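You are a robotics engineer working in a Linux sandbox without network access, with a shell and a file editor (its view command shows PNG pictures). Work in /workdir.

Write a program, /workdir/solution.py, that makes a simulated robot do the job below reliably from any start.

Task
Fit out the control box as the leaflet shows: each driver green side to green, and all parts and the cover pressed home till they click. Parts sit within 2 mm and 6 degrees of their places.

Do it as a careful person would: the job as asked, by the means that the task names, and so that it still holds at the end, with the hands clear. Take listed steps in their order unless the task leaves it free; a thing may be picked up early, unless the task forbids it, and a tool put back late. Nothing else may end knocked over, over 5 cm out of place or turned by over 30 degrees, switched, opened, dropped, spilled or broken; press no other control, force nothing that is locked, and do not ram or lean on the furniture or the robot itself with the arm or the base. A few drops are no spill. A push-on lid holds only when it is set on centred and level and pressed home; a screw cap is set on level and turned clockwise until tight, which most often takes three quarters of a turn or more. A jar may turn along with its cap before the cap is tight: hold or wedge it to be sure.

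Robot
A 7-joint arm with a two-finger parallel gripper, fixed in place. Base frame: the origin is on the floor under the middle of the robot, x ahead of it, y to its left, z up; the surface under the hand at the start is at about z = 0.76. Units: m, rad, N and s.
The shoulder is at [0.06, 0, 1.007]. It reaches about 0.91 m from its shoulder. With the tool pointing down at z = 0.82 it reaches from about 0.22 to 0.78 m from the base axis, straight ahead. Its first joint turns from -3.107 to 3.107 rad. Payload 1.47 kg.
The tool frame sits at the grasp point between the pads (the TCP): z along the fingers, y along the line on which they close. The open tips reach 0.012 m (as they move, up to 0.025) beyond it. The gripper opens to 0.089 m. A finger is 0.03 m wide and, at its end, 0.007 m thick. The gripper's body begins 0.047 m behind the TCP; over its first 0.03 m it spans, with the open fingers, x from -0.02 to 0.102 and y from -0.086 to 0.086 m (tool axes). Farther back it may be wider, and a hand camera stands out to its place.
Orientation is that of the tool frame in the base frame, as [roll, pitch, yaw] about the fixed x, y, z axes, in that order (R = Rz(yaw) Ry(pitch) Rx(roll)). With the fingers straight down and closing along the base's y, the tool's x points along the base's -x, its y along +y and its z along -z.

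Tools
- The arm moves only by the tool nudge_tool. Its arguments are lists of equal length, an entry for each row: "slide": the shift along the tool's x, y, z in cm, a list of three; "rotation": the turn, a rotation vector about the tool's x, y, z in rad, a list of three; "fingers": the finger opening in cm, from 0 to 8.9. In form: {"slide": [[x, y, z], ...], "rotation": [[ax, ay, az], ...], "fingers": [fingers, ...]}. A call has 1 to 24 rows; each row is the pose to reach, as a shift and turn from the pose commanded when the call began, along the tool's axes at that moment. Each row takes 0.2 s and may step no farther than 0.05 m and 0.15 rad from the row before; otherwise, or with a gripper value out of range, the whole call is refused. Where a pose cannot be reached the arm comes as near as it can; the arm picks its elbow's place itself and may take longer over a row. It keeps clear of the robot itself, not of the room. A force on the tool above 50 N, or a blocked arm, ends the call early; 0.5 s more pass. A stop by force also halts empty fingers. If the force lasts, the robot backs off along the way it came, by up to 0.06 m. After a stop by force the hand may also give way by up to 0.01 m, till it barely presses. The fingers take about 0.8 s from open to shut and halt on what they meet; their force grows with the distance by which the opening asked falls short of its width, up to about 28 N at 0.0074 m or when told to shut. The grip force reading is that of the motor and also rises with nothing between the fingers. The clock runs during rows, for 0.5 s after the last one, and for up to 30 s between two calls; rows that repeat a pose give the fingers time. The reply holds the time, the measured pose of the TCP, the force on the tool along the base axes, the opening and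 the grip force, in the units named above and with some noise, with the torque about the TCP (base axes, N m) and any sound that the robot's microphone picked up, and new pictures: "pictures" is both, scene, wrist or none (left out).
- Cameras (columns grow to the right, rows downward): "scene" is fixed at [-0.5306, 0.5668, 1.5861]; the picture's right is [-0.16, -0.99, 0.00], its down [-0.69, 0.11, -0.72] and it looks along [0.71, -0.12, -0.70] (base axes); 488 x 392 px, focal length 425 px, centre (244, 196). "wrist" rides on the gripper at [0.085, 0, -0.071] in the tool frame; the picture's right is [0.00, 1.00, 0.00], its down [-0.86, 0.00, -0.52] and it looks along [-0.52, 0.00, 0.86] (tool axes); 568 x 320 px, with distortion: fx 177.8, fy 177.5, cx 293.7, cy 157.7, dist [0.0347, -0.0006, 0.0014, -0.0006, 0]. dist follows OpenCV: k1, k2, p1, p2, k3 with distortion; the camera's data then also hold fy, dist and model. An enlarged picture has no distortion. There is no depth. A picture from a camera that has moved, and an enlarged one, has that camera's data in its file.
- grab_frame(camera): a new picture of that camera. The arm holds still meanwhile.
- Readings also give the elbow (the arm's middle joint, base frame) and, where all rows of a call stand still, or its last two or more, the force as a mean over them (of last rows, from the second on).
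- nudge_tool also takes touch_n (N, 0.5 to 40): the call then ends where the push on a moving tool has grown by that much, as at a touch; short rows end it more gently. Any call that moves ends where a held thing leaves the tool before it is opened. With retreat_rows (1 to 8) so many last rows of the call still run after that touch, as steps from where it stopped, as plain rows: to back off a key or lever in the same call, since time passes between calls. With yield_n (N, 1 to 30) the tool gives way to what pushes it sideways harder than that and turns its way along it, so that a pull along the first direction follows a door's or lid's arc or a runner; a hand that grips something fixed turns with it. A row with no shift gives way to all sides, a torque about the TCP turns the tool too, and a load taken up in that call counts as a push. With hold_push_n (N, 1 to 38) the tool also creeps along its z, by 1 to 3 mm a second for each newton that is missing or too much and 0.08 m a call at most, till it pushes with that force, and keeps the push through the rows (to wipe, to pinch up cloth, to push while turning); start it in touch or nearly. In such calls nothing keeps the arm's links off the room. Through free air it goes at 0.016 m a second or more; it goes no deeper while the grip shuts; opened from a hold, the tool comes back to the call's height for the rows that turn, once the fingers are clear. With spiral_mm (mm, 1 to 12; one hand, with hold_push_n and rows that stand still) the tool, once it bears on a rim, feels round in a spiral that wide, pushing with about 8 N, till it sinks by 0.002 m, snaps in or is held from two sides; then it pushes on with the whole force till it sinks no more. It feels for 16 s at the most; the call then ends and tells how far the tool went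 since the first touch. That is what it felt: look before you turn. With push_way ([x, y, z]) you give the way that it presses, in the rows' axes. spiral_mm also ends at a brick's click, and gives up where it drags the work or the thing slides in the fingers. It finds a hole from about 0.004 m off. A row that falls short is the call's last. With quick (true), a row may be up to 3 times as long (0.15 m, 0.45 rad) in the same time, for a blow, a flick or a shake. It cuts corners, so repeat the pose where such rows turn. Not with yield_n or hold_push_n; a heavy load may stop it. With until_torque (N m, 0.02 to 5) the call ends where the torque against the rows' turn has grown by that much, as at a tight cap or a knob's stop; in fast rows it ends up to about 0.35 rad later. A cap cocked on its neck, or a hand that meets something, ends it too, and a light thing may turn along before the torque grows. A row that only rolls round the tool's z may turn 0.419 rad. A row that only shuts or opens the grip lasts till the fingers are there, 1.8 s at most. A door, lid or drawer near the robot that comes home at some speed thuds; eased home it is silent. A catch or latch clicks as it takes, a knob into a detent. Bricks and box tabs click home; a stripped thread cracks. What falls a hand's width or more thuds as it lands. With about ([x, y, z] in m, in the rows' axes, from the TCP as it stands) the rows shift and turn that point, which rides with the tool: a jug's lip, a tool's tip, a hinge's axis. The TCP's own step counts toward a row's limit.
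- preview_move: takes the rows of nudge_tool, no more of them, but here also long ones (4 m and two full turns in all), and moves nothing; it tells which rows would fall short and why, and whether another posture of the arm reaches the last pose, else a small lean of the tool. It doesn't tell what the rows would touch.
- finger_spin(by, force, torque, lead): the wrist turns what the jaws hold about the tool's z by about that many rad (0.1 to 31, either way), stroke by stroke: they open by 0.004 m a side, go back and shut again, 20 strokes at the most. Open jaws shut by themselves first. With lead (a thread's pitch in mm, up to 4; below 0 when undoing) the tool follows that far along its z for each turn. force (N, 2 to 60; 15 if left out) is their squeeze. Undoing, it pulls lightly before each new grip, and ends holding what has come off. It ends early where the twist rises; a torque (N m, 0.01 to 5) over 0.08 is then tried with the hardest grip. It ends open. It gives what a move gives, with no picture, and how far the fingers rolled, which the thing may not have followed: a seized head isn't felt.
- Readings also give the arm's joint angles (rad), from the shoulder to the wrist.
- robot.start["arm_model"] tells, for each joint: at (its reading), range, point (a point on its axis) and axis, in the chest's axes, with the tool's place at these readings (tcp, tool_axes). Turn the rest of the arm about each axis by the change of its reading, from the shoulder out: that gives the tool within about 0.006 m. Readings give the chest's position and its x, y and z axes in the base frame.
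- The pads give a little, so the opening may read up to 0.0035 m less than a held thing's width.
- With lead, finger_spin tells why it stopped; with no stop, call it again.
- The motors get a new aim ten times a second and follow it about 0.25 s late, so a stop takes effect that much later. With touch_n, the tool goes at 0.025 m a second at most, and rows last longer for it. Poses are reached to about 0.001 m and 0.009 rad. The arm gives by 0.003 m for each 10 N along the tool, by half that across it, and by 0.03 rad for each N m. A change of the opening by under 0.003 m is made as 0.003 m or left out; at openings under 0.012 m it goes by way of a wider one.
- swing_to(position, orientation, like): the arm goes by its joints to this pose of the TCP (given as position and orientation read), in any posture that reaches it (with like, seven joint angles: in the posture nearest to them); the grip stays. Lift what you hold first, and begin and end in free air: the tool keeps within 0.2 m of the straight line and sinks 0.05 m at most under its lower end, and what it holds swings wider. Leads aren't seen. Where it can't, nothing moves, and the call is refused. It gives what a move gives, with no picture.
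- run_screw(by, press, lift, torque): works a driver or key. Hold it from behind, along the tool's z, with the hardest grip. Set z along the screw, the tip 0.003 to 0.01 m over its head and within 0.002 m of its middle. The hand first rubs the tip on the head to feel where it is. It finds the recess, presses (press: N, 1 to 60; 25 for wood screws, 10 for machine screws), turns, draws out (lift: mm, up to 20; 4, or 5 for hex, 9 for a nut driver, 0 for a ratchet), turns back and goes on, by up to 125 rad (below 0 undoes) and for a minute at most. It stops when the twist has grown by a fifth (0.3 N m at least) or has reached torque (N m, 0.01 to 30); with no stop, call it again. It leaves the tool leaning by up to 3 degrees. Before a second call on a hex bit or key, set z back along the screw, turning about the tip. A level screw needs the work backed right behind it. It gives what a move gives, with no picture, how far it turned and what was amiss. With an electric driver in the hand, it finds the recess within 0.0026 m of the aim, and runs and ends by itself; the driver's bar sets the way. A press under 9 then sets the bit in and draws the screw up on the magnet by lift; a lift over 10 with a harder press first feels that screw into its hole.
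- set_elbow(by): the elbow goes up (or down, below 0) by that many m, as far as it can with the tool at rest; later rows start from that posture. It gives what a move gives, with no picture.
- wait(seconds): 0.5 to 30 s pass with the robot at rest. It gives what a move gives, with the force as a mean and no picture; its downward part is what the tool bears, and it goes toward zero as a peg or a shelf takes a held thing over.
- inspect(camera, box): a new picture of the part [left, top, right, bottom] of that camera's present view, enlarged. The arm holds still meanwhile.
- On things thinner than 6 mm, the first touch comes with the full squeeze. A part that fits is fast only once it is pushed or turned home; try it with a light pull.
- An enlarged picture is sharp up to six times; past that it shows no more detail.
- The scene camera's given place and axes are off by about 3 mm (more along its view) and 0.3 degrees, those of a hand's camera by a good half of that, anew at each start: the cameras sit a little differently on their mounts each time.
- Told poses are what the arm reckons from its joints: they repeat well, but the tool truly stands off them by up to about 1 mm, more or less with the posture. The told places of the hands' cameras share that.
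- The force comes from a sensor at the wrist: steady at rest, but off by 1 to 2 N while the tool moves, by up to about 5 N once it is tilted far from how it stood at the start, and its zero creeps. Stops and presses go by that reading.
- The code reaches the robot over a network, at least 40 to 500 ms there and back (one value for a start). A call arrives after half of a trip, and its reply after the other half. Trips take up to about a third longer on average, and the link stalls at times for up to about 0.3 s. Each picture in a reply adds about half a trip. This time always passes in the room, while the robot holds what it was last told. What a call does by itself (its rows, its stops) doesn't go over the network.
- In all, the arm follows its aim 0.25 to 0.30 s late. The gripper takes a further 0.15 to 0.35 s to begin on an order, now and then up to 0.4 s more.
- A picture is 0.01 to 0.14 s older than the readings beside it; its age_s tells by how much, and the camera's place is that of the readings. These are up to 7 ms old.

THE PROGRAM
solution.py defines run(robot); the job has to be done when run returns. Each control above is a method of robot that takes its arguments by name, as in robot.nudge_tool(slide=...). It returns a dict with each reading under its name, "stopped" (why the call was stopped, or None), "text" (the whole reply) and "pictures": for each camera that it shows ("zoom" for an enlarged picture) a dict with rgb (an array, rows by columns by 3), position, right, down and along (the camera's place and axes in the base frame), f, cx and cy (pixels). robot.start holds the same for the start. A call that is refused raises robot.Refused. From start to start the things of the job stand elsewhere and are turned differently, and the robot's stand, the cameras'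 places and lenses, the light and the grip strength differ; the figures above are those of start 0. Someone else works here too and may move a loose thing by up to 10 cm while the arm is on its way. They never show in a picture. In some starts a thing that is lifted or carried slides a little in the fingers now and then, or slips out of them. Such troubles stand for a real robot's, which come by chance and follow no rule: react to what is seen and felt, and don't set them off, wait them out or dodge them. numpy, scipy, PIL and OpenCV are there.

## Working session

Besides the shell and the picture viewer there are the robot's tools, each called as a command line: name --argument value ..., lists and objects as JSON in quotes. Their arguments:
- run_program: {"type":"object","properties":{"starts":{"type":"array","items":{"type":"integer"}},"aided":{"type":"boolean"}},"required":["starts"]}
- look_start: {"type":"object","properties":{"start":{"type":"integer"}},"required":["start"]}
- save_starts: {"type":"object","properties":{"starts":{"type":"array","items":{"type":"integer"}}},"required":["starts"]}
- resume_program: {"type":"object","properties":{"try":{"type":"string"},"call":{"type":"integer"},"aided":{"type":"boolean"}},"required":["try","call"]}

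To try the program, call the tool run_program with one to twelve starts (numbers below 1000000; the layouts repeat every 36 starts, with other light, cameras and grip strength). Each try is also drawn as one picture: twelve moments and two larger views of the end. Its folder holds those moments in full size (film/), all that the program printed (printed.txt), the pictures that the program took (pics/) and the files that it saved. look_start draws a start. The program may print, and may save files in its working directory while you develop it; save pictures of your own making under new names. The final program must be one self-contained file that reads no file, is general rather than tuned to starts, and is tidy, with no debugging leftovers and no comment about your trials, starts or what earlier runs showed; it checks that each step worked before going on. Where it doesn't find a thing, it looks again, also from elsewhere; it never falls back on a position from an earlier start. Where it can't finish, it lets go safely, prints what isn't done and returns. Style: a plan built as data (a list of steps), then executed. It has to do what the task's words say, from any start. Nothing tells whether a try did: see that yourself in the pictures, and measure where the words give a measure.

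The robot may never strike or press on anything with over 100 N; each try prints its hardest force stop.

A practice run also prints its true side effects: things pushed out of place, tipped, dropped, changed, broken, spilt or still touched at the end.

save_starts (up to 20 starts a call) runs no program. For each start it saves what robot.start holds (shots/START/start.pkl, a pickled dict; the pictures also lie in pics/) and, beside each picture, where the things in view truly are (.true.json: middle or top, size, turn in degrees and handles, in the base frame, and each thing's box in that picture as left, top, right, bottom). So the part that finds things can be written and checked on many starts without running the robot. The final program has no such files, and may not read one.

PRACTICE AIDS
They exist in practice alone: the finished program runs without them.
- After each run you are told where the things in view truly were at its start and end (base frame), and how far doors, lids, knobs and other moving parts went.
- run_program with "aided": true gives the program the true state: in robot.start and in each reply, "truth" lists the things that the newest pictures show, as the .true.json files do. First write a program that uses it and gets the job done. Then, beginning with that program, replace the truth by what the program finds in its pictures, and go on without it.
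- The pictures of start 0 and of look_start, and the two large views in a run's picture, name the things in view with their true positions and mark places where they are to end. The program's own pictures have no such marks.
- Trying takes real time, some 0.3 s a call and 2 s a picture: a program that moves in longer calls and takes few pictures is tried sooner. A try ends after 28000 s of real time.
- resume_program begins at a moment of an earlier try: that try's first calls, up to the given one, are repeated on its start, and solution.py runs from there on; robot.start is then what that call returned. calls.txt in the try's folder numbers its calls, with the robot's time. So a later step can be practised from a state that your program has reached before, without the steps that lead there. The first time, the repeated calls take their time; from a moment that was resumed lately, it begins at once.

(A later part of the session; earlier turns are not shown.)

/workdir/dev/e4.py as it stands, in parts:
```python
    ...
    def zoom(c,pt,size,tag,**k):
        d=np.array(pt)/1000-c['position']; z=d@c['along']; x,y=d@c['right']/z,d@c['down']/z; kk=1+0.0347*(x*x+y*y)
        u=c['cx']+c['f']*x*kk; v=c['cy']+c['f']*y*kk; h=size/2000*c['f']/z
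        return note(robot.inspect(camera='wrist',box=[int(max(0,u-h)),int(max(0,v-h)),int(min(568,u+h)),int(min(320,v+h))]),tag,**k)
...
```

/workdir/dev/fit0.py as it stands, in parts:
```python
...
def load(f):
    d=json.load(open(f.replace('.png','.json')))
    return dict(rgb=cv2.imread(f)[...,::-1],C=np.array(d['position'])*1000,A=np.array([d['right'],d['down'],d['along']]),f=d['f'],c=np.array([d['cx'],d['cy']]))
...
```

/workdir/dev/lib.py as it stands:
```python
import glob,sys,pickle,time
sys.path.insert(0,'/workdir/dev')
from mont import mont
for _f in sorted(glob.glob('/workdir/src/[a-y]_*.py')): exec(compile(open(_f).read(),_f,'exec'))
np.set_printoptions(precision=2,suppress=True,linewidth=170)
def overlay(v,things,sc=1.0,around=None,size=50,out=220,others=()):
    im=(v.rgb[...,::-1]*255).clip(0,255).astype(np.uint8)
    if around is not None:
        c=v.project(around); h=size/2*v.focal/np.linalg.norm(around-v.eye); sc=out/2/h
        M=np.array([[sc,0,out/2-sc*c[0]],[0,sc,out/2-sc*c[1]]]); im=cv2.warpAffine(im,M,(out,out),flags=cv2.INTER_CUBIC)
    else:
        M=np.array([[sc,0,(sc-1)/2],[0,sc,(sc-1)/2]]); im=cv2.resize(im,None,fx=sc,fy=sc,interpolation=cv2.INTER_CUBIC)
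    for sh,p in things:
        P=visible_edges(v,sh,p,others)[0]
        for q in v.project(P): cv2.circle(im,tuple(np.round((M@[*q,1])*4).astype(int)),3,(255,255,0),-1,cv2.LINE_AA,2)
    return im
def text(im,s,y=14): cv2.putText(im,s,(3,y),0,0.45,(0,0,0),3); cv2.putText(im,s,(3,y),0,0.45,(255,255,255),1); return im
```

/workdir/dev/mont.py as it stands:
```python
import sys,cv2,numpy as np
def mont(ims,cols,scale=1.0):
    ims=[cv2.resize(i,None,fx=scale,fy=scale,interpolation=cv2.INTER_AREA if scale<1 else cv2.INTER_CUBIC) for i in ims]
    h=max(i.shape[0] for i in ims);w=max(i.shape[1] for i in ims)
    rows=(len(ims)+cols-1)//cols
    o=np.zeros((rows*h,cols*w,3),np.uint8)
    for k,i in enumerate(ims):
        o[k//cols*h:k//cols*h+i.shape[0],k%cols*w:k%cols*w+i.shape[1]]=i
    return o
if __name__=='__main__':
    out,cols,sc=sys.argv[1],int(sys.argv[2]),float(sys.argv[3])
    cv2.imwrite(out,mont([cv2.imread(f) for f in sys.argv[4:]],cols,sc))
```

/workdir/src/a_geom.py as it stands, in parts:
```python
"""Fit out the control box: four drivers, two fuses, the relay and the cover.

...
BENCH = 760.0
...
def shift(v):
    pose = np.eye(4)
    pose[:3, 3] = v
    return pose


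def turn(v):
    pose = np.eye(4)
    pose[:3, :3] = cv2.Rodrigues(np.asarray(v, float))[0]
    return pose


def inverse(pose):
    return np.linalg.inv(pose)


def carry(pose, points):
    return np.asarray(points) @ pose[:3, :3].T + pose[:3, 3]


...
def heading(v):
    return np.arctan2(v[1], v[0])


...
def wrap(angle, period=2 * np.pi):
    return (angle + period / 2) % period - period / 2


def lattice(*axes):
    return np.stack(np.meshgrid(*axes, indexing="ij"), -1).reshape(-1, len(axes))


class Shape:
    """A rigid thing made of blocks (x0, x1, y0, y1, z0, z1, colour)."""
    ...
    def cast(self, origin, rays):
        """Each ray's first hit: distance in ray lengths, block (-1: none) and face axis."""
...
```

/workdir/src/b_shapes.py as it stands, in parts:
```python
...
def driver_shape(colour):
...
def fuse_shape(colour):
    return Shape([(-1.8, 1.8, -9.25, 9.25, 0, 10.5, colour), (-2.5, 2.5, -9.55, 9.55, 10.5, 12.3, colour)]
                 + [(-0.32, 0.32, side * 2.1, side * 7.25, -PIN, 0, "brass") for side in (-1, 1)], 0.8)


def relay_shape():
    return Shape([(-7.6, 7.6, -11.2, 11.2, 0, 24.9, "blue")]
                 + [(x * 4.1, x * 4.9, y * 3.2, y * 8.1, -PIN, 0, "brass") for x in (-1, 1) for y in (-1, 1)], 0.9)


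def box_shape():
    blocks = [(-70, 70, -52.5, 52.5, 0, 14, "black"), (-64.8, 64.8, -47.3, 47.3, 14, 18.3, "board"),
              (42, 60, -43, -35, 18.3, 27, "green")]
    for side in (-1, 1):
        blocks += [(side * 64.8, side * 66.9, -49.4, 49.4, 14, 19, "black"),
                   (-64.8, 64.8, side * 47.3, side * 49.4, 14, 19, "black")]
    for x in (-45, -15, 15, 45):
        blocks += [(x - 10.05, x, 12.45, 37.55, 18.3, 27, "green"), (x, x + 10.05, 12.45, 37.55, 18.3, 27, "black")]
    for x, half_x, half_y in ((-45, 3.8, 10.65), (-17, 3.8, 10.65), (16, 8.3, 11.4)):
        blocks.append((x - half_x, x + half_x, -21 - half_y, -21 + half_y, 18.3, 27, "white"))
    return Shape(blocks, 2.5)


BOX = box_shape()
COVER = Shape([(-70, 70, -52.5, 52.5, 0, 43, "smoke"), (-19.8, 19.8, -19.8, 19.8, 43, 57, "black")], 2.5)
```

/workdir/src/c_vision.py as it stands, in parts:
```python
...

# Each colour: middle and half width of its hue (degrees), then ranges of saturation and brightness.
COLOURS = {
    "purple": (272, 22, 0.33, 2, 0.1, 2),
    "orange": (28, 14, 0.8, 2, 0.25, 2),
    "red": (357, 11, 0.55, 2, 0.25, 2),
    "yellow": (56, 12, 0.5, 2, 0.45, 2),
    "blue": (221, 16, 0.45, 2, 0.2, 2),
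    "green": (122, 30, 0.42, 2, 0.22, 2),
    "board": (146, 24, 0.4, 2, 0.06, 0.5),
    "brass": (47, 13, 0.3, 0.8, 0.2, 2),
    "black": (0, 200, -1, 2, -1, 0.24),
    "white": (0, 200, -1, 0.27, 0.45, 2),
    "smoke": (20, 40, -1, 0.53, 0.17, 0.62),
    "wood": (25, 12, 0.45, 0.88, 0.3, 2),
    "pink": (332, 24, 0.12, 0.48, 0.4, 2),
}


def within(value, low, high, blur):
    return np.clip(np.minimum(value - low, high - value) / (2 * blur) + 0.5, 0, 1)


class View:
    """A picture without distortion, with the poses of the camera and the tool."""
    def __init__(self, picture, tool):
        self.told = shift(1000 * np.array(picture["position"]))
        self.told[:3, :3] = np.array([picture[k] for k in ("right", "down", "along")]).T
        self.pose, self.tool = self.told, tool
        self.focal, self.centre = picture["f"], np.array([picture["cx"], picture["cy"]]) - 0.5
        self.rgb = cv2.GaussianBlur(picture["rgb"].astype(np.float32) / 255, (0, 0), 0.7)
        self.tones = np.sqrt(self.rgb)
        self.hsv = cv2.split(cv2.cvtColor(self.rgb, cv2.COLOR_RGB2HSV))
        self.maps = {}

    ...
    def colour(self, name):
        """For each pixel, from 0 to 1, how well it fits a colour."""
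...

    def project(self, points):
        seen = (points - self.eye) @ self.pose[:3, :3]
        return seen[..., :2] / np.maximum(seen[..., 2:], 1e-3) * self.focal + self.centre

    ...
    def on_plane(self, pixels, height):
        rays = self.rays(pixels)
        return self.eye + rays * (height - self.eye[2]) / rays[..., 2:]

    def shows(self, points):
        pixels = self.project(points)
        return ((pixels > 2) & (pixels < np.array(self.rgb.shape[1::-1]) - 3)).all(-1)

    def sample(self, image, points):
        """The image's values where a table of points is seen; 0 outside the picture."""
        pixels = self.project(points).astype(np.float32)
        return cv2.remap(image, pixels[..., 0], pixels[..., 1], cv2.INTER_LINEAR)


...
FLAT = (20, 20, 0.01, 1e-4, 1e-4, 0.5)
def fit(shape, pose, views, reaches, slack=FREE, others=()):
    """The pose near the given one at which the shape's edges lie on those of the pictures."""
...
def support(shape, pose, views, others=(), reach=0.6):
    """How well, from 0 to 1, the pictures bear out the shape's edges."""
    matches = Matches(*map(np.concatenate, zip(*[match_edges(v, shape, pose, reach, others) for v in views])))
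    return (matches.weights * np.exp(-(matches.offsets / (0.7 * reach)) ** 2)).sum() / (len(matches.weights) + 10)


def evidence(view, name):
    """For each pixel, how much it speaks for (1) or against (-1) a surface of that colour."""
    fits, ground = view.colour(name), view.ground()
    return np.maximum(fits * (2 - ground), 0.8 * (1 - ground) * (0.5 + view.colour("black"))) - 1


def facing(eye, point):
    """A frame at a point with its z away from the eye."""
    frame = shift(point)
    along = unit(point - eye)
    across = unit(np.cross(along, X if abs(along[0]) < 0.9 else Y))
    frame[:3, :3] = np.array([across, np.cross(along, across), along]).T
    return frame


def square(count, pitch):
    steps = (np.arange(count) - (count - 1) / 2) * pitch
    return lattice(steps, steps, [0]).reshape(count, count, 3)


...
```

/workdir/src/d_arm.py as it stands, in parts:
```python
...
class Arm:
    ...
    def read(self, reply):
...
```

View /workdir/dev/m2.png

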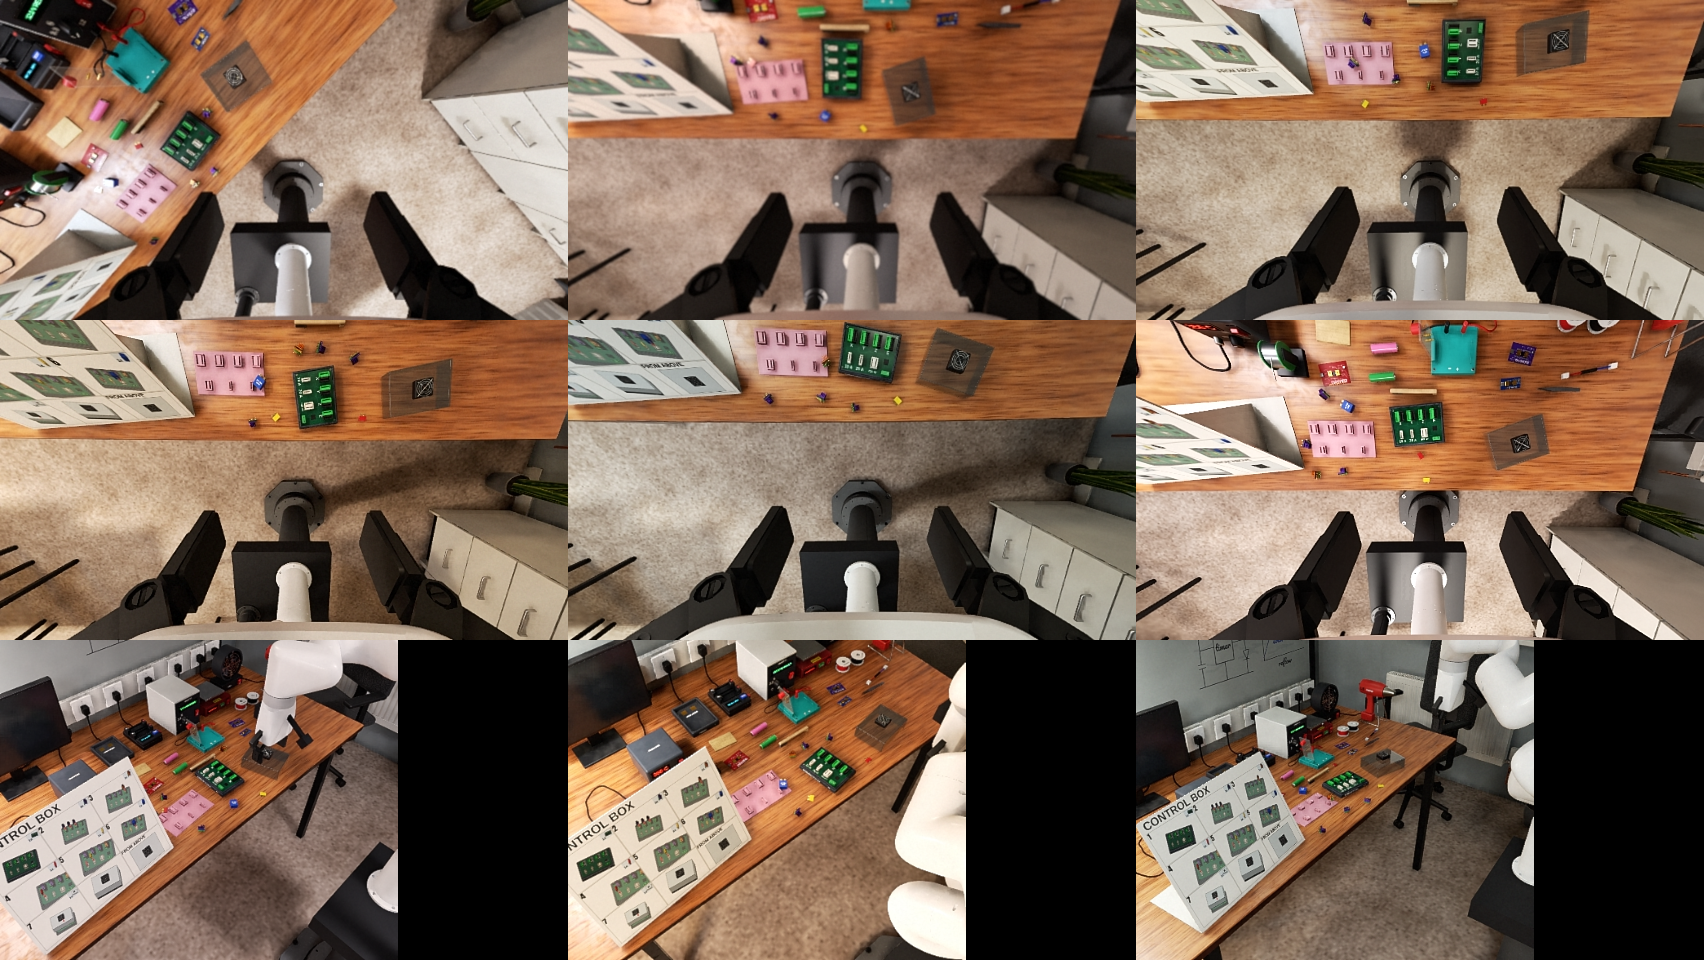

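```bash
cd /workdir/dev && cat > t2.py <<'E'
from lib import *
SH={'motor driver':driver_shape('purple'),'extruder driver':driver_shape('orange'),'ten-amp fuse':fuse_shape('red'),'twenty-amp fuse':fuse_shape('yellow'),'bed relay':relay_shape()}
R=pickle.load(open('t1.pkl','rb'))
from collections import defaultdict
A=defaultdict(list)
for s,name,pics,p in R:
    v=View(pics[0],np.eye(4)); sh=SH[name]
    H,W=v.rgb.shape[:2]; px=lattice(np.arange(0,W,2),np.arange(0,H,2))
    rays=v.rays(px); t,b,f=sh.cast(carry(inverse(p),v.eye),rays@p[:3,:3])
    lab=np.where(b<0,-1,sh.colour[b]).reshape(W//2,-1).T
    hsv=np.stack(v.hsv,-1)[::2,::2]; rgb=v.rgb[::2,::2]
    wood=(lab<0)&(v.colour('wood')[::2,::2]>0.2)
    if wood.sum()>20000: A['wood',s].append(hsv[wood]); A['woodrgb',s].append(rgb[wood])
    if support(sh,p,[v])<0.27: continue
    for k,c in enumerate(sh.colours):
        m=cv2.erode((lab==k).astype(np.uint8),np.ones((2,2),np.uint8))>0
        A[c,s].append(hsv[m])
for c in ('wood','orange','purple','green','black','brass','red','yellow','blue'):
    for s in (0,2,3,4,8,10,12,18):
        if (c,s) in A:
            a=np.concatenate(A[c,s]); a[:,0]=wrap(a[:,0]-COLOURS[c][0],360)+COLOURS[c][0]
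            q=np.percentile(a,[5,50,95],axis=0); print(c,s,'H',q[:,0].round(),'S',q[:,1],'V',q[:,2], np.median(np.concatenate(A['woodrgb',s]),0) if c=='wood' else '')
E
python3 t2.py
```

```text
wood 0 H [20. 24. 31.] S [0.49 0.65 0.76] V [0.48 0.76 0.92] [0.76 0.46 0.27]
wood 2 H [20. 24. 29.] S [0.55 0.63 0.7 ] V [0.58 0.78 0.88] [0.78 0.49 0.29]
wood 3 H [20. 23. 27.] S [0.59 0.68 0.76] V [0.48 0.75 0.86] [0.75 0.44 0.24]
wood 4 H [21. 25. 30.] S [0.6  0.68 0.76] V [0.46 0.7  0.79] [0.7  0.42 0.22]
wood 8 H [21. 24. 29.] S [0.64 0.71 0.79] V [0.53 0.73 0.84] [0.73 0.42 0.21]
wood 10 H [22. 26. 31.] S [0.6  0.66 0.72] V [0.47 0.66 0.76] [0.66 0.41 0.22]
wood 12 H [21. 26. 31.] S [0.54 0.64 0.72] V [0.47 0.72 0.86] [0.72 0.46 0.26]
wood 18 H [21. 26. 31.] S [0.54 0.65 0.74] V [0.5  0.79 0.91] [0.79 0.5  0.28]
orange 0 H [26. 30. 32.] S [0.73 0.9  0.97] V [0.72 0.95 0.98] 
orange 3 H [22. 27. 30.] S [0.8  0.87 0.97] V [0.67 0.83 0.92] 
orange 4 H [ 7. 20. 30.] S [0.79 0.93 0.99] V [0.08 0.54 0.83] 
orange 10 H [-1. 30. 42.] S [0.06 0.81 0.98] V [0.04 0.67 0.96] 
orange 12 H [ 2. 22. 33.] S [0.78 0.93 1.  ] V [0.26 0.59 0.81] 
orange 18 H [19. 24. 33.] S [0.79 0.92 0.98] V [0.51 0.76 0.94] 
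purple 0 H [268. 270. 277.] S [0.52 0.63 0.8 ] V [0.35 0.67 0.86] 
purple 2 H [267. 268. 276.] S [0.53 0.65 0.81] V [0.32 0.63 0.83] 
purple 3 H [274. 275. 289.] S [0.52 0.67 0.72] V [0.26 0.45 0.66] 
purple 4 H [264. 270. 381.] S [0.51 0.72 0.94] V [0.04 0.45 0.76] 
purple 8 H [273. 279. 297.] S [0.57 0.76 0.87] V [0.16 0.26 0.72] 
purple 10 H [265. 274. 382.] S [0.46 0.65 0.83] V [0.08 0.35 0.81] 
purple 12 H [267. 271. 374.] S [0.47 0.65 0.79] V [0.12 0.64 0.84] 
purple 18 H [269. 275. 382.] S [0.44 0.64 0.79] V [0.07 0.61 0.86] 
green 0 H [ 62. 113. 131.] S [0.53 0.76 0.89] V [0.16 0.25 0.55] 
green 2 H [ 61. 130. 138.] S [0.49 0.67 0.81] V [0.37 0.57 0.7 ] 
green 3 H [ 41. 102. 132.] S [0.56 0.73 0.92] V [0.12 0.36 0.6 ] 
green 4 H [ 22. 125. 138.] S [0.5  0.73 0.86] V [0.16 0.39 0.59] 
green 8 H [107. 127. 130.] S [0.55 0.71 0.77] V [0.37 0.48 0.66] 
green 10 H [ 23.  89. 134.] S [0.06 0.69 0.8 ] V [0.21 0.47 0.7 ] 
green 12 H [ 35. 119. 135.] S [0.47 0.69 0.82] V [0.25 0.52 0.69] 
green 18 H [-28. 120. 272.] S [0.06 0.65 0.73] V [0.3  0.5  0.91] 
black 0 H [-89.   9.  39.] S [0.07 0.12 0.6 ] V [0.13 0.2  0.38] 
black 2 H [-93. -31.  55.] S [0.04 0.08 0.53] V [0.14 0.16 0.36] 
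black 3 H [-80.  15.  48.] S [0.13 0.21 0.7 ] V [0.12 0.16 0.35] 
black 4 H [-90.  21.  33.] S [0.06 0.18 0.73] V [0.09 0.12 0.37] 
black 8 H [-74.  24.  32.] S [0.23 0.34 0.55] V [0.09 0.11 0.22] 
black 10 H [-94.  33.  62.] S [0.05 0.09 0.62] V [0.07 0.13 0.23] 
black 12 H [-92.   1.  45.] S [0.02 0.09 0.77] V [0.07 0.19 0.51] 
black 18 H [-83.   5.  23.] S [0.09 0.14 0.66] V [0.12 0.17 0.39] 
brass 0 H [33. 37. 47.] S [0.41 0.63 0.7 ] V [0.44 0.6  0.84] 
brass 2 H [30. 38. 51.] S [0.43 0.63 0.71] V [0.45 0.52 0.81] 
brass 3 H [31. 35. 39.] S [0.41 0.66 0.71] V [0.45 0.55 0.65] 
brass 4 H [28. 38. 70.] S [0.42 0.69 0.75] V [0.4  0.48 0.72] 
brass 8 H [30. 37. 47.] S [0.54 0.71 0.8 ] V [0.38 0.6  0.7 ] 
brass 10 H [33. 41. 81.] S [0.46 0.68 0.75] V [0.31 0.4  0.64] 
brass 12 H [29. 37. 51.] S [0.4  0.66 0.75] V [0.35 0.48 0.76] 
brass 18 H [30. 37. 46.] S [0.36 0.66 0.72] V [0.46 0.58 0.79] 
red 0 H [359. 359. 361.] S [0.76 0.82 0.83] V [0.78 0.88 0.89] 
red 2 H [359. 359. 360.] S [0.76 0.84 0.85] V [0.8  0.86 0.88] 
red 3 H [359. 360. 362.] S [0.63 0.82 0.83] V [0.81 0.87 0.9 ] 
red 4 H [360. 361. 362.] S [0.78 0.85 0.85] V [0.75 0.81 0.83] 
red 8 H [361. 362. 364.] S [0.8  0.86 0.88] V [0.78 0.86 0.87] 
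red 10 H [360. 360. 362.] S [0.78 0.85 0.86] V [0.49 0.7  0.71] 
red 12 H [359. 360. 363.] S [0.72 0.85 0.86] V [0.57 0.71 0.73] 
red 18 H [360. 360. 361.] S [0.79 0.81 0.84] V [0.75 0.88 0.9 ] 
yellow 0 H [54. 57. 57.] S [0.73 0.79 0.8 ] V [0.94 1.   1.  ] 
yellow 2 H [50. 53. 53.] S [0.68 0.83 0.84] V [0.88 0.93 0.95] 
yellow 3 H [48. 49. 50.] S [0.78 0.85 0.86] V [0.92 0.95 0.97] 
yellow 4 H [50. 53. 53.] S [0.76 0.87 0.88] V [0.84 0.9  0.92] 
yellow 8 H [48. 52. 52.] S [0.75 0.85 0.87] V [0.85 0.93 0.95] 
yellow 10 H [52. 54. 54.] S [0.77 0.85 0.86] V [0.86 0.9  0.92] 
yellow 12 H [51. 54. 55.] S [0.76 0.83 0.84] V [0.8  0.85 0.87] 
yellow 18 H [52. 54. 56.] S [0.66 0.83 0.84] V [0.96 1.   1.  ] 
blue 0 H [212. 220. 223.] S [0.06 0.76 0.77] V [0.91 1.   1.  ] 
blue 2 H [222. 224. 239.] S [0.1  0.81 0.83] V [0.7  0.82 0.96] 
blue 3 H [221. 223. 294.] S [0.08 0.79 0.81] V [0.62 0.72 0.86] 
blue 4 H [222. 222. 226.] S [0.13 0.81 0.82] V [0.67 0.75 0.92] 
blue 8 H [220. 221. 231.] S [0.06 0.75 0.76] V [0.7  0.79 0.96] 
blue 10 H [220. 221. 223.] S [0.16 0.81 0.82] V [0.59 0.71 0.86] 
blue 12 H [221. 221. 226.] S [0.13 0.8  0.81] V [0.73 0.82 0.97] 
blue 18 H [221. 221. 226.] S [0.08 0.77 0.78] V [0.74 0.84 0.96] 
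```

```bash
cd /workdir/dev && cat > t3.py <<'E'
from lib import *
D,T,n=pickle.load(open('/workdir/runs/007_start2/data.pkl','rb'))
for d in D[1:6]+D[9:16]:
    p=d['pic']; v=View(p,d['tool']); m=inverse(d['tool'])@v.told
    print(d['tag'],p['f'],p['cx'],p['cy'],m[:3,3],m[:3,2])
import fit0
from fit0 import *
fs=sorted(glob.glob('/workdir/runs/005_start1/pics/*zoom.png'))
cv2.imwrite('m2.png',mont([text(cv2.imread(f),f[-12:-9],30) for f in fs],8,0.35))
import json
for t in json.load(open('/workdir/shots/1/pics/000_scene.true.json')):
    if 'holder' in t['name']: print(t)
E
python3 t3.py
```

```text
survey 177.8 293.7 157.7 [ 83.39  -1.33 -69.64] [-0.52  0.    0.86]
surveyzoom 567.8 282.8 174.4 [ 83.39  -1.53 -69.64] [-0.52  0.    0.86]
surveyzoom 522.8 282.9 423.9 [ 83.39  -1.53 -69.64] [-0.52  0.    0.86]
finger 520.9 282.9 28.4 [ 83.77  -0.99 -69.84] [-0.52  0.    0.86]
finger 805.9 280.3 -46.7 [ 83.8   -0.99 -69.94] [-0.52  0.    0.86]
closewide 177.8 293.7 157.7 [ 84.05  -0.95 -70.03] [-0.52  0.    0.86]
close 408.2 284.1 309.2 [ 84.08  -1.15 -70.12] [-0.52  0.    0.86]
closewide 177.8 293.7 157.7 [ 84.31  -1.37 -70.42] [-0.52  0.    0.86]
close 603.2 482.1 524.0 [ 84.68  -1.46 -70.76] [-0.52  0.    0.86]
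closewide 177.8 293.7 157.7 [ 83.53   0.08 -70.11] [-0.52  0.    0.86]
close 909.0 282.3 496.6 [ 83.69   0.12 -70.18] [-0.52  0.    0.86]
closewide 177.8 293.7 157.7 [ 84.06  -0.42 -70.03] [-0.52  0.    0.86]Traceback (most recent call last):
  File "/workdir/dev/t3.py", line 12, in <module>
    if 'holder' in t['name']: print(t)
                   ~^^^^^^^^
TypeError: string indices must be integers, not 'str'
```

View /workdir/dev/m2.png

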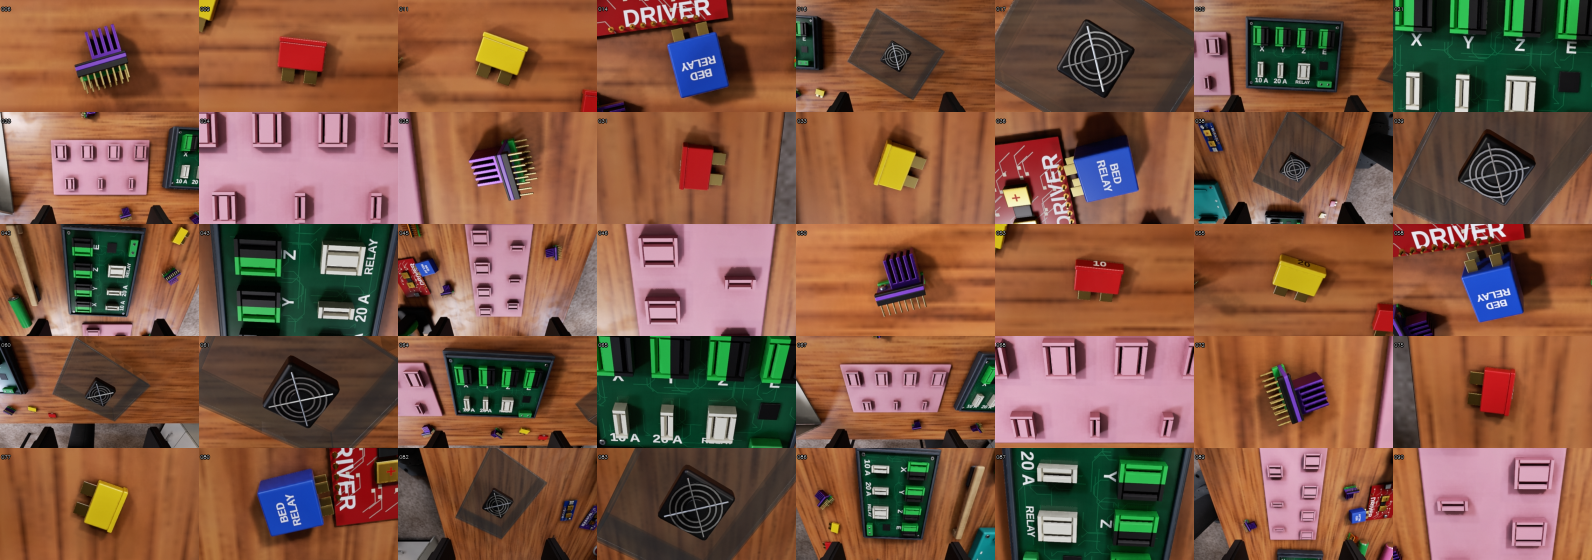

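```bash
cd /workdir/dev && cat > t3.py <<'E'
from lib import *
import json
def loadv(f):
    d=json.load(open(f.replace('.png','.json'))); d['rgb']=cv2.imread(f)[...,::-1]; return View(d,np.eye(4))
T=json.load(open('/workdir/shots/1/pics/000_scene.true.json'))
T=T if isinstance(T,list) else [v for v in T.values() if isinstance(v,list)][0]
th={t['name']:t for t in T}
def pose_of(t): return shift([t['centre'][0]*1000,t['centre'][1]*1000,760])@turn(Z*np.radians(t['yaw']))
def rect(v,p,z,hw,hh,k=5):
    g=lattice(np.arange(hh,-hh,-1/k),np.arange(-hw,hw,1/k),[z])[:,[1,0,2]].reshape(int(2*hh*k),-1,3)
    im=(v.sample(v.rgb,carry(p,g))[...,::-1]*255).astype(np.uint8).copy()
    for x in range(-hw//10*10+10,hw,10):
        cv2.line(im,((x+hw)*k,0),((x+hw)*k,8),(0,255,255)); cv2.putText(im,str(x),((x+hw)*k-10,20),0,.35,(0,255,255))
        for y in range(-hh//10*10+10,hh,10): cv2.circle(im,((x+hw)*k,(hh-y)*k),1,(255,255,0),-1)
    for y in range(-hh//10*10+10,hh,10): cv2.putText(im,str(y),(2,(hh-y)*k+4),0,.35,(0,255,255))
    return im
v=loadv('/workdir/runs/005_start1/pics/023_zoom.png'); p=pose_of(th['antistatic holder']); print(th['antistatic holder'])
TR=Shape([(-88,88,-50,50,0,5,'pink')],3); p=fit(TR,p,[v],(5,3,2,1),(20,20,5,1e-4,1e-4,.5)); print(p)
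a=rect(v,p,12,95,60)
v=loadv('/workdir/runs/005_start1/pics/020_zoom.png'); p=pose_of(th['control box']); p=fit(BOX,p,[v],(5,3,2,1,.6),(20,20,5,.01,.01,.5)); print(p,support(BOX,p,[v]))
b=rect(v,p,27,75,60)
cv2.imwrite('m2.png',np.concatenate([a,b],1))
E
python3 t3.py
```

```text
Traceback (most recent call last):
  File "/workdir/dev/t3.py", line 17, in <module>
    v=loadv('/workdir/runs/005_start1/pics/023_zoom.png'); p=pose_of(th['antistatic holder']); print(th['antistatic holder'])
                                                                     ~~^^^^^^^^^^^^^^^^^^^^^
KeyError: 'antistatic holder'
```

View /workdir/dev/m2.png

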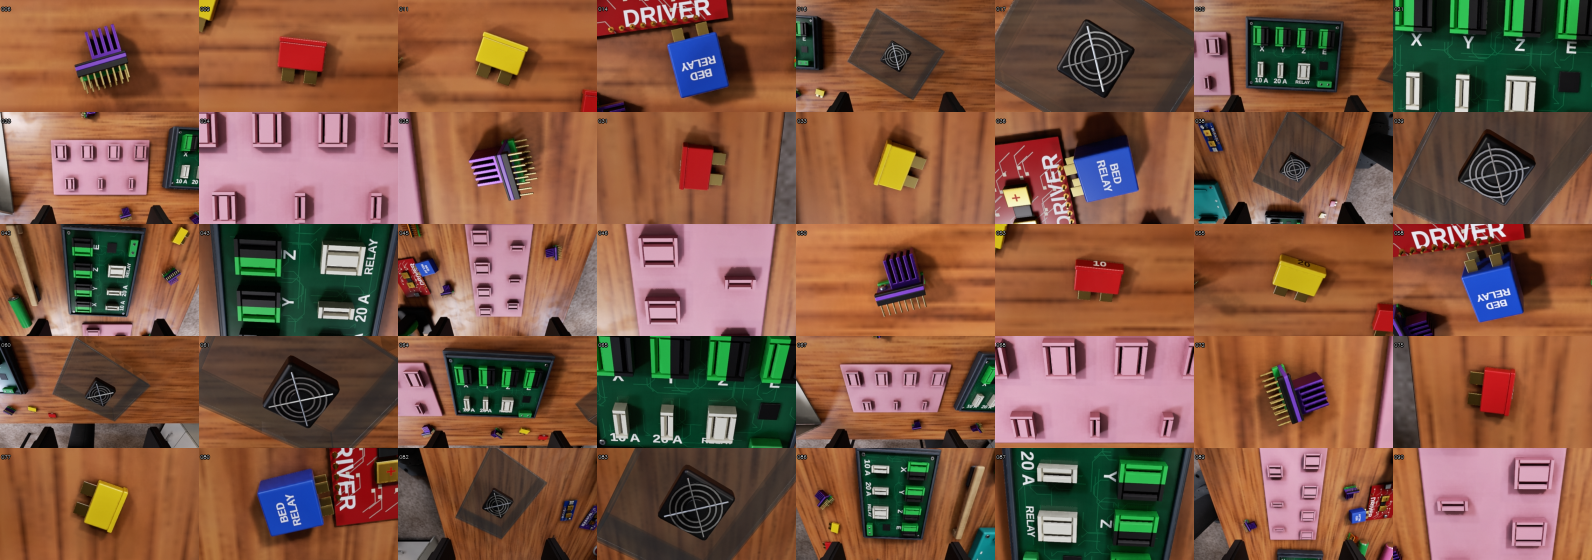

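```bash
cd /workdir/dev && cat > t3.py <<'E'
from lib import *
import json
def loadv(f):
    d=json.load(open(f.replace('.png','.json'))); d['rgb']=cv2.imread(f)[...,::-1]; return View(d,np.eye(4))
def rect(v,p,z,hw,hh,k=5):
    g=lattice(np.arange(hh,-hh,-1/k),np.arange(-hw,hw,1/k),[z])[:,[1,0,2]].reshape(int(2*hh*k),-1,3)
    im=(v.sample(v.rgb,carry(p,g))[...,::-1]*255).astype(np.uint8).copy()
    for x in range(-hw//10*10+10,hw,10):
        cv2.line(im,((x+hw)*k,0),((x+hw)*k,8),(0,255,255)); cv2.putText(im,str(x),((x+hw)*k-10,20),0,.35,(0,255,255))
        for y in range(-hh//10*10+10,hh,10): cv2.circle(im,((x+hw)*k,(hh-y)*k),1,(255,255,0),-1)
    for y in range(-hh//10*10+10,hh,10): cv2.putText(im,str(y),(2,(hh-y)*k+4),0,.35,(0,255,255))
    return im
v=loadv('/workdir/runs/005_start1/pics/023_zoom.png')
px=np.argwhere(v.colour('pink')>.5)[:,::-1].mean(0); p=shift(v.on_plane(px,765)-5*Z)@turn(-Z*np.pi/2)
TR=Shape([(-88,88,-50,50,0,5,'pink')],3); p=fit(TR,p,[v],(8,8,5,3,2,1),(20,20,5,1e-4,1e-4,.5)); print(p)
a=rect(v,p,12,95,60)
D,T,n=pickle.load(open('/workdir/runs/007_start2/data.pkl','rb'))
d=D[10]; v=View(d['pic'],d['tool']); t=d['thing']
p=shift([t['centre'][0]*1000,t['centre'][1]*1000,760])@turn(Z*np.radians(t['yaw'])); p=fit(BOX,p,[v],(5,3,2,1,.6),(20,20,5,.01,.01,.5)); print(p,support(BOX,p,[v]))
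b=rect(v,p,27,75,60)
cv2.imwrite('m2.png',np.concatenate([a,b],1))
E
python3 t3.py
```

```text
[[  0.     1.     0.   590.28]
 [ -1.     0.     0.   288.99]
 [  0.    -0.     1.   754.99]
 [  0.     0.     0.     1.  ]]
[[  0.26  -0.97  -0.   609.43]
 [  0.97   0.26   0.    25.89]
 [ -0.    -0.     1.   758.57]
 [  0.     0.     0.     1.  ]] 0.3964786025806273
```

View /workdir/dev/m2.png

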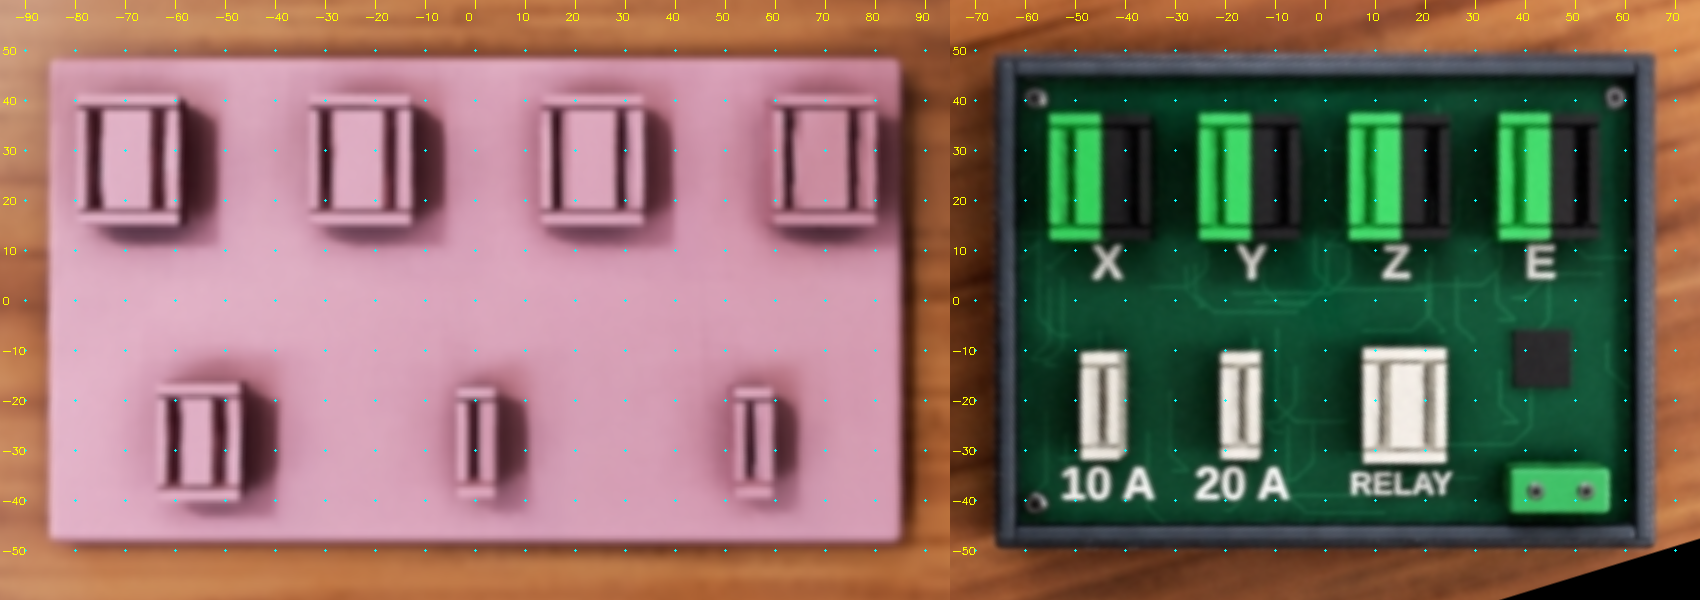

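```bash
cd /workdir && python3 - <<'E'
import re
s=open('src/b_shapes.py').read()
s=s.replace('''(-64.8, 64.8, -47.3, 47.3, 14, 18.3, "board"),
              (42, 60, -43, -35, 18.3, 27, "green")]''','''(-64.8, 64.8, -47.3, 47.3, 14, 18.3, "board")]''')
s=s.replace('''BOX = box_shape()
''','''def tray_shape():
    nests = [(x, 27.5, 10, 12.6) for x in (-68, -22.7, 22.7, 68)]
    nests += [(-54, -27.5, 8.3, 11.4), (0, -27.5, 3.8, 10.7), (54, -27.5, 3.8, 10.7)]
    return Shape([(-87.5, 87.5, -49.5, 49.5, 0, 5, "pink")]
                 + [(x - a, x + a, y - b, y + b, 5, 12, "pink") for x, y, a, b in nests], 3)


BOX, TRAY = box_shape(), tray_shape()
''')
open('src/b_shapes.py','w').write(s)
s=open('src/c_vision.py').read()
a=s.index('# Each colour'); b=s.index('def within')
s=s[:a]+'''# Each colour: middle and half width of its hue (degrees), then ranges of saturation and brightness.
COLOURS = {
    "purple": (274, 22, 0.33, 2, 0.1, 2),
    "red": (357, 11, 0.55, 2, 0.25, 2),
    "yellow": (51, 10, 0.5, 2, 0.5, 2),
    "blue": (219, 16, 0.45, 2, 0.15, 2),
    "green": (120, 34, 0.42, 2, 0.2, 2),
    "board": (150, 24, 0.4, 2, 0.06, 0.5),
    "brass": (48, 15.5, 0.25, 0.85, 0.15, 2),
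    "black": (0, 200, -1, 0.5, -1, 0.36),
    "dark": (0, 200, -1, 2, -1, 0.17),
    "white": (0, 200, -1, 0.27, 0.45, 2),
    "smoke": (24, 30, 0.1, 0.58, 0.2, 0.62),
    "tan": (24, 8.5, 0.36, 2, 0.22, 2),
    "pink": (332, 26, 0.12, 0.5, 0.35, 2),
}


'''+s[b:]
a=s.index('        self.hsv = cv2.split'); b=s.index('    def project')
s=s[:a]+'''        hue, self.saturation, self.brightness = cv2.split(cv2.cvtColor(self.rgb, cv2.COLOR_RGB2HSV))
        self.hue = hue - 18 * (self.brightness - 0.7)
        self.maps = {}

    @property
    def eye(self):
        return self.pose[:3, 3]

    def colour(self, name):
        """For each pixel, from 0 to 1, how well it fits a colour."""
        if name not in self.maps:
            self.maps[name] = self.classify(name)
        return self.maps[name]

    def classify(self, name):
        if name == "ground":
            wood = self.colour("tan") * (1 - self.colour("orange"))
            return np.maximum(wood, self.colour("pink"))
        if name == "orange":  # it has the hue of the wood, but is richer than the wood around it
            tan, rich = self.colour("tan"), self.saturation + 0.3 * self.brightness
            usual = (cv2.blur(rich * tan, (121, 121)) + 0.02) / (cv2.blur(tan, (121, 121)) + 0.022)
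            return within(self.hue, 12, 34, 3) * within(rich - usual, 0.12, 2, 0.04) * (1 - self.colour("dark"))
        middle, half, *ranges = COLOURS[name]
        fits = (within(wrap(self.hue - middle, 360), -half, half, 3) * within(self.saturation, *ranges[:2], 0.06)
                * within(self.brightness, *ranges[2:], 0.05))
        return np.maximum(fits, self.colour("dark")) if name == "black" else fits

    def evidence(self, name):
        """For each pixel, how much it speaks for (1) or against (-1) a surface of that colour."""
        if (name,) not in self.maps:
            other = (1 - self.colour("ground")) * (0.45 + 0.7 * self.colour("dark"))
            self.maps[name,] = np.maximum(2 * self.colour(name), other) - 1
        return self.maps[name,]

'''+s[b:]
a=s.index('def evidence(view'); b=s.index('def facing')
s=s[:a]+s[b:]
s=s.replace('evidence(view, name)','view.evidence(name)')
s+='''

def peaks(scores, spacing, count):
    """The indices of the highest points of a map, each some way from the others."""
    scores, found = scores.copy(), []
    for _ in range(count):
        i, j = np.unravel_index(scores.argmax(), scores.shape)
        found.append((i, j))
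        scores[max(i - spacing, 0):i + spacing + 1, max(j - spacing, 0):j + spacing + 1] = -np.inf
    return found


def standing_poses(shape, view, grid, count):
    """The likeliest poses of a big thing on the bench, within a grid of points 4 mm apart."""
    raised = grid + Z * 0.75 * shape.hi[:, 2].max()
    maps = [view.sample(view.evidence(name), raised) for name in shape.colours]
    maps.append(0.5 * view.sample(view.colour("ground") - 0.5, grid))
    margin, eye = int(shape.radius / 4) + 2, 3000 * Z
    maps = [np.pad(m, margin) for m in maps]
    yaws, scores = np.arange(72) * np.pi / 36, []
    for yaw in yaws:
        points = carry(turn(-yaw * Z), square(2 * margin + 1, 4))
        block = shape.cast(eye, points.reshape(-1, 3) - eye)[1].reshape(points.shape[:2])
        colours = np.where(block < 0, len(shape.colours), shape.colour[block])
        colours[np.linalg.norm(points, axis=2) > 4 * margin] = -1
        scores.append(sum(cv2.matchTemplate(m, np.float32(colours == k), cv2.TM_CCORR) for k, m in enumerate(maps)))
    scores, grid_yaw = np.array(scores), heading(grid[1, 0] - grid[0, 0])
    return [shift(grid[i, j]) @ turn(Z * (grid_yaw + yaws[scores[:, i, j].argmax()]))
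            for i, j in peaks(scores.max(0), 15, count)]


def spots(view, colour, grid):
    """Small patches of a colour within a grid of points 2 mm apart, as (score, place) pairs."""
    seen = view.sample(view.colour(colour), grid)
    radii = 2 * np.linalg.norm(square(29, 1), axis=2)
    inner = cv2.filter2D(seen, -1, np.float32(4 * within(radii, -9, 13, 4)))
    outer = cv2.filter2D(seen, -1, np.float32(4 * within(radii, 20, 27, 1)))
    scores = inner - 0.6 * outer
    return [(scores[p], grid[p]) for p in peaks(scores, 9, 6) if scores[p] > 6]


def front_edge(view):
    """A frame on the bench's front edge, x pointing into the bench, and the edge's contrast."""
    chroma = view.saturation * within(view.hue, 10, 40, 3)
    lines = lattice(np.arange(250, 760, 4), np.arange(-450, 451, 10), [BENCH]).reshape(128, -1, 3)
    found = []
    for angle in np.radians(np.arange(-80, 81)):
        points = carry(turn(angle * Z), lines)
        values, seen = view.sample(chroma, points), view.shows(points)
        step = ((values[3:] - values[:-3]) * (seen[3:] & seen[:-3])).mean(1)
        found.append((step.max(), angle, 256 + 4 * step.argmax()))
    contrast, angle, distance = max(found)
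    return turn(angle * Z) @ shift([distance, 0, BENCH]), contrast
'''
open('src/c_vision.py','w').write(s)
E
cat > dev/t4.py <<'E'
from lib import *
def undist(p):
    K=np.array([[p['f'],0,p['cx']],[0,p['fy'],p['cy']],[0,0,1]]); q=dict(p); q['rgb']=cv2.undistort(p['rgb'],K,np.array(p['dist'])); return q
ims=[]
for s in (0,2,3,4,8,10,12,18):
    D,T,n=pickle.load(open(f'/workdir/runs/007_start{s}/data.pkl','rb'))
    th={t['name']:t for t in T[::-1]}
    v=View(undist(D[0]['pic']),D[0]['tool']); t0=time.time()
    E,c=front_edge(v); print(s,'edge',E[:2,3],np.degrees(heading(E[:3,0])).round(),round(c,2))
    grid=carry(E,lattice(np.arange(40,330,4),np.arange(-700,700,4),[0]).reshape(73,-1,3))
    things=[]
    for sh,nm in ((BOX,'control box'),(COVER,'fan cover'),(TRAY,'antistatic holder')):
        P=standing_poses(sh,v,grid,2); t=th.get(nm); p=P[0]; q=fit(sh,p,[v],(8,6,4,3),FLAT); things.append((sh,q))
        if t: print('   ',nm,p[:2,3]-1000*np.array(t['centre'][:2]),round(wrap(np.degrees(heading(p[:3,0]))-t['yaw'],360)),'|',q[:2,3]-1000*np.array(t['centre'][:2]),round(wrap(np.degrees(heading(q[:3,0]))-t['yaw'],360)),'%.2f'%support(sh,q,[v],reach=2.5))
    print('    t %.1f'%(time.time()-t0))
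    ims.append(overlay(v,things,1.0))
    grid=carry(E,lattice(np.arange(0,330,2),np.arange(-600,600,2),[8]).reshape(165,-1,3))
    V=[View(d['pic'],d['tool']) for d in D if d['tag']=='surveyzoom']
    for col,nm in (('purple','motor driver'),('orange','extruder driver'),('red','ten-amp fuse'),('yellow','twenty-amp fuse'),('blue','bed relay')):
        S=sorted([x for w in V for x in spots(w,col,grid)],key=lambda x:-x[0]); K=[]
        for sc,p in S:
            if all(np.linalg.norm(p-q)>15 for _,q in K): K.append((sc,p))
        C=np.array([t['centre'] for t in T if t['name']==nm])*1000
        print('     ',col,' '.join('%d%s'%(sc,'*' if np.linalg.norm(C[:,:2]-p[:2],axis=1).min()<13 else '') for sc,p in K[:8]))
cv2.imwrite('m1.png',mont(ims,3))
E
cd dev; python3 t4.py
```

```text
0 edge [281.98 272.31] 44.0 0.21
    control box [-0.66  2.47] -5 | [0.68 0.59] -3 0.18
    fan cover [0.57 0.68] 2 | [ 1.68 -0.2 ] 1 0.40
    antistatic holder [-0.12 -5.61] 179 | [1.65 0.44] -180 0.15
    t 0.5
      purple 215* 183* 90* 34 16 8 7 6
      orange 205* 183 165 164 127 111 111 91
      red 337 279 233 219* 144 12 10
      yellow 256* 58 23 14 7 7 6
      blue 369* 101 93 58 37 26 11
2 edge [440.   0.] 0.0 0.37
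    control box [ 1. -1.] 0 | [-1.35  2.01] 0 0.33
    fan cover [ 1. -2.] -2 | [-0.68  0.35] 0 0.39
    antistatic holder [-4. -4.] -180 | [-1.86  0.53] -180 0.23
    t 0.5
      purple 201* 188* 140* 30 28 26 12 12
      orange 236 226* 215 157 126 125 120 116
      red 311 281 224 217* 144 20 17 10
      yellow 227* 44 43 15 10 9 8 6
      blue 371* 79 74 39 35 22 13 12
3 edge [488.   0.] 0.0 0.3
    control box [-4.  2.] 2 | [-5.12 -0.8 ] -1 0.22
    fan cover [-1. -3.] 178 | [-3.1 -1.7] -180 0.30
    antistatic holder [-7. -4.] -179 | [-4.27  1.29] -179 0.18
    t 0.5
      purple 175* 167* 27 25 21 17 14 8
      orange 316 297 181* 164 150 136 134 84
      red 294 280 250* 225 142 6
      yellow 226* 15 7 7 7
      blue 336* 83 40 35 26 21 14
4 edge [540.   0.] 0.0 0.3
    control box [4. 1.] 0 | [1.45 0.86] -1 0.30
    fan cover [3. 2.] 1 | [1.45 0.4 ] 1 0.33
    antistatic holder [0. 0.] 179 | [1.42 2.96] 180 0.19
    t 0.5
      purple 213* 178* 169* 25 11 8 8 8
      orange 217 168 145 143 140 139 131 109
      red 283 235 231 206* 76 44 41 31
      yellow 254* 74 66 28 28 24 16 8
      blue 380* 57 36 32 10 9 7
8 edge [540.   0.] 0.0 0.28
    control box [-1.  0.] -3 | [-0.4  -1.37] -1 0.36
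    fan cover [2. 1.] -180 | [-0.06 -1.01] -180 0.36
    antistatic holder [-1. -1.] -179 | [-0.08 -0.41] 180 0.16
    t 0.5
      purple 158* 123* 106* 24
      orange 309 260 212 186 178 165 128 125
      red 211* 125 67 58 54 30 24 9
      yellow 242* 9
      blue 370* 58 10
10 edge [588.   0.] 0.0 0.38
    control box [-6. -1.] 1 | [-3.16  0.95] 0 0.30
    fan cover [0. 1.] 177 | [-0.85  1.31] 180 0.27
    antistatic holder [-7. -2.] -179 | [-2.49  2.05] -179 0.15
    t 0.5
      purple 189* 154* 152* 19 11
      orange 185 151 106 101* 88 60 56 51
      red 268 241 232 207* 148 34 20 14
      yellow 246* 112 74 43 33 32 27 26
      blue 376* 149 126 48 46 32 10
12 edge [444.   0.] 0.0 0.33
    control box [0. 1.] 0 | [0.42 4.29] 0 0.30
    fan cover [2. 2.] -179 | [2.   3.71] 179 0.25
    antistatic holder [0. 0.] -180 | [1.09 3.11] -180 0.29
    t 0.5
      purple 204* 200* 175* 14 13 11 11 8
      orange 201* 147 136 131 122 111 108 93
      red 336 281 229 225* 138 11 10 9
      yellow 264* 56 40 15 11 9 8 7
      blue 355* 144 99 58 41 29 23
18 edge [388.   0.] 0.0 0.28
    control box [-1.  1.] 0 | [-0.45 -0.78] -1 0.39
    fan cover [-3. -4.] 1 | [-1.82 -3.35] 0 0.37
    antistatic holder [-2.  0.] -180 | [-1.2   2.42] -180 0.24
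    t 0.5
      purple 216* 202* 188* 24 13 12 8
      orange 271 254 252 233 211 182 130 124
      red 293 238 236 233* 37 19 16 15
      yellow 238* 10 9 9
      blue 375* 132 81 55 37 29
```

```bash
cd /workdir/dev && cat > t5.py <<'E'
from lib import *
ims=[]
for s in (3,4,8,10):
    D,T,n=pickle.load(open(f'/workdir/runs/007_start{s}/data.pkl','rb'))
    c=np.array([t['centre'] for t in T if t['name']=='extruder driver'][0])*1000
    V=[View(d['pic'],d['tool']) for d in D if d['tag']=='surveyzoom']
    v=min(V,key=lambda v:np.linalg.norm((v.project(c)-[284,160])/[284,160]))
    ims+= [(v.rgb[...,::-1]*255).astype(np.uint8),(np.stack([v.colour('black'),v.colour('green'),v.colour('orange')],-1)*255).astype(np.uint8),(np.stack([v.colour('brass'),v.colour('ground'),v.colour('ground')],-1)*255).astype(np.uint8)]
cv2.imwrite('m1.png',mont(ims,3))
E
python3 t5.py
```

```text
(no output)
```

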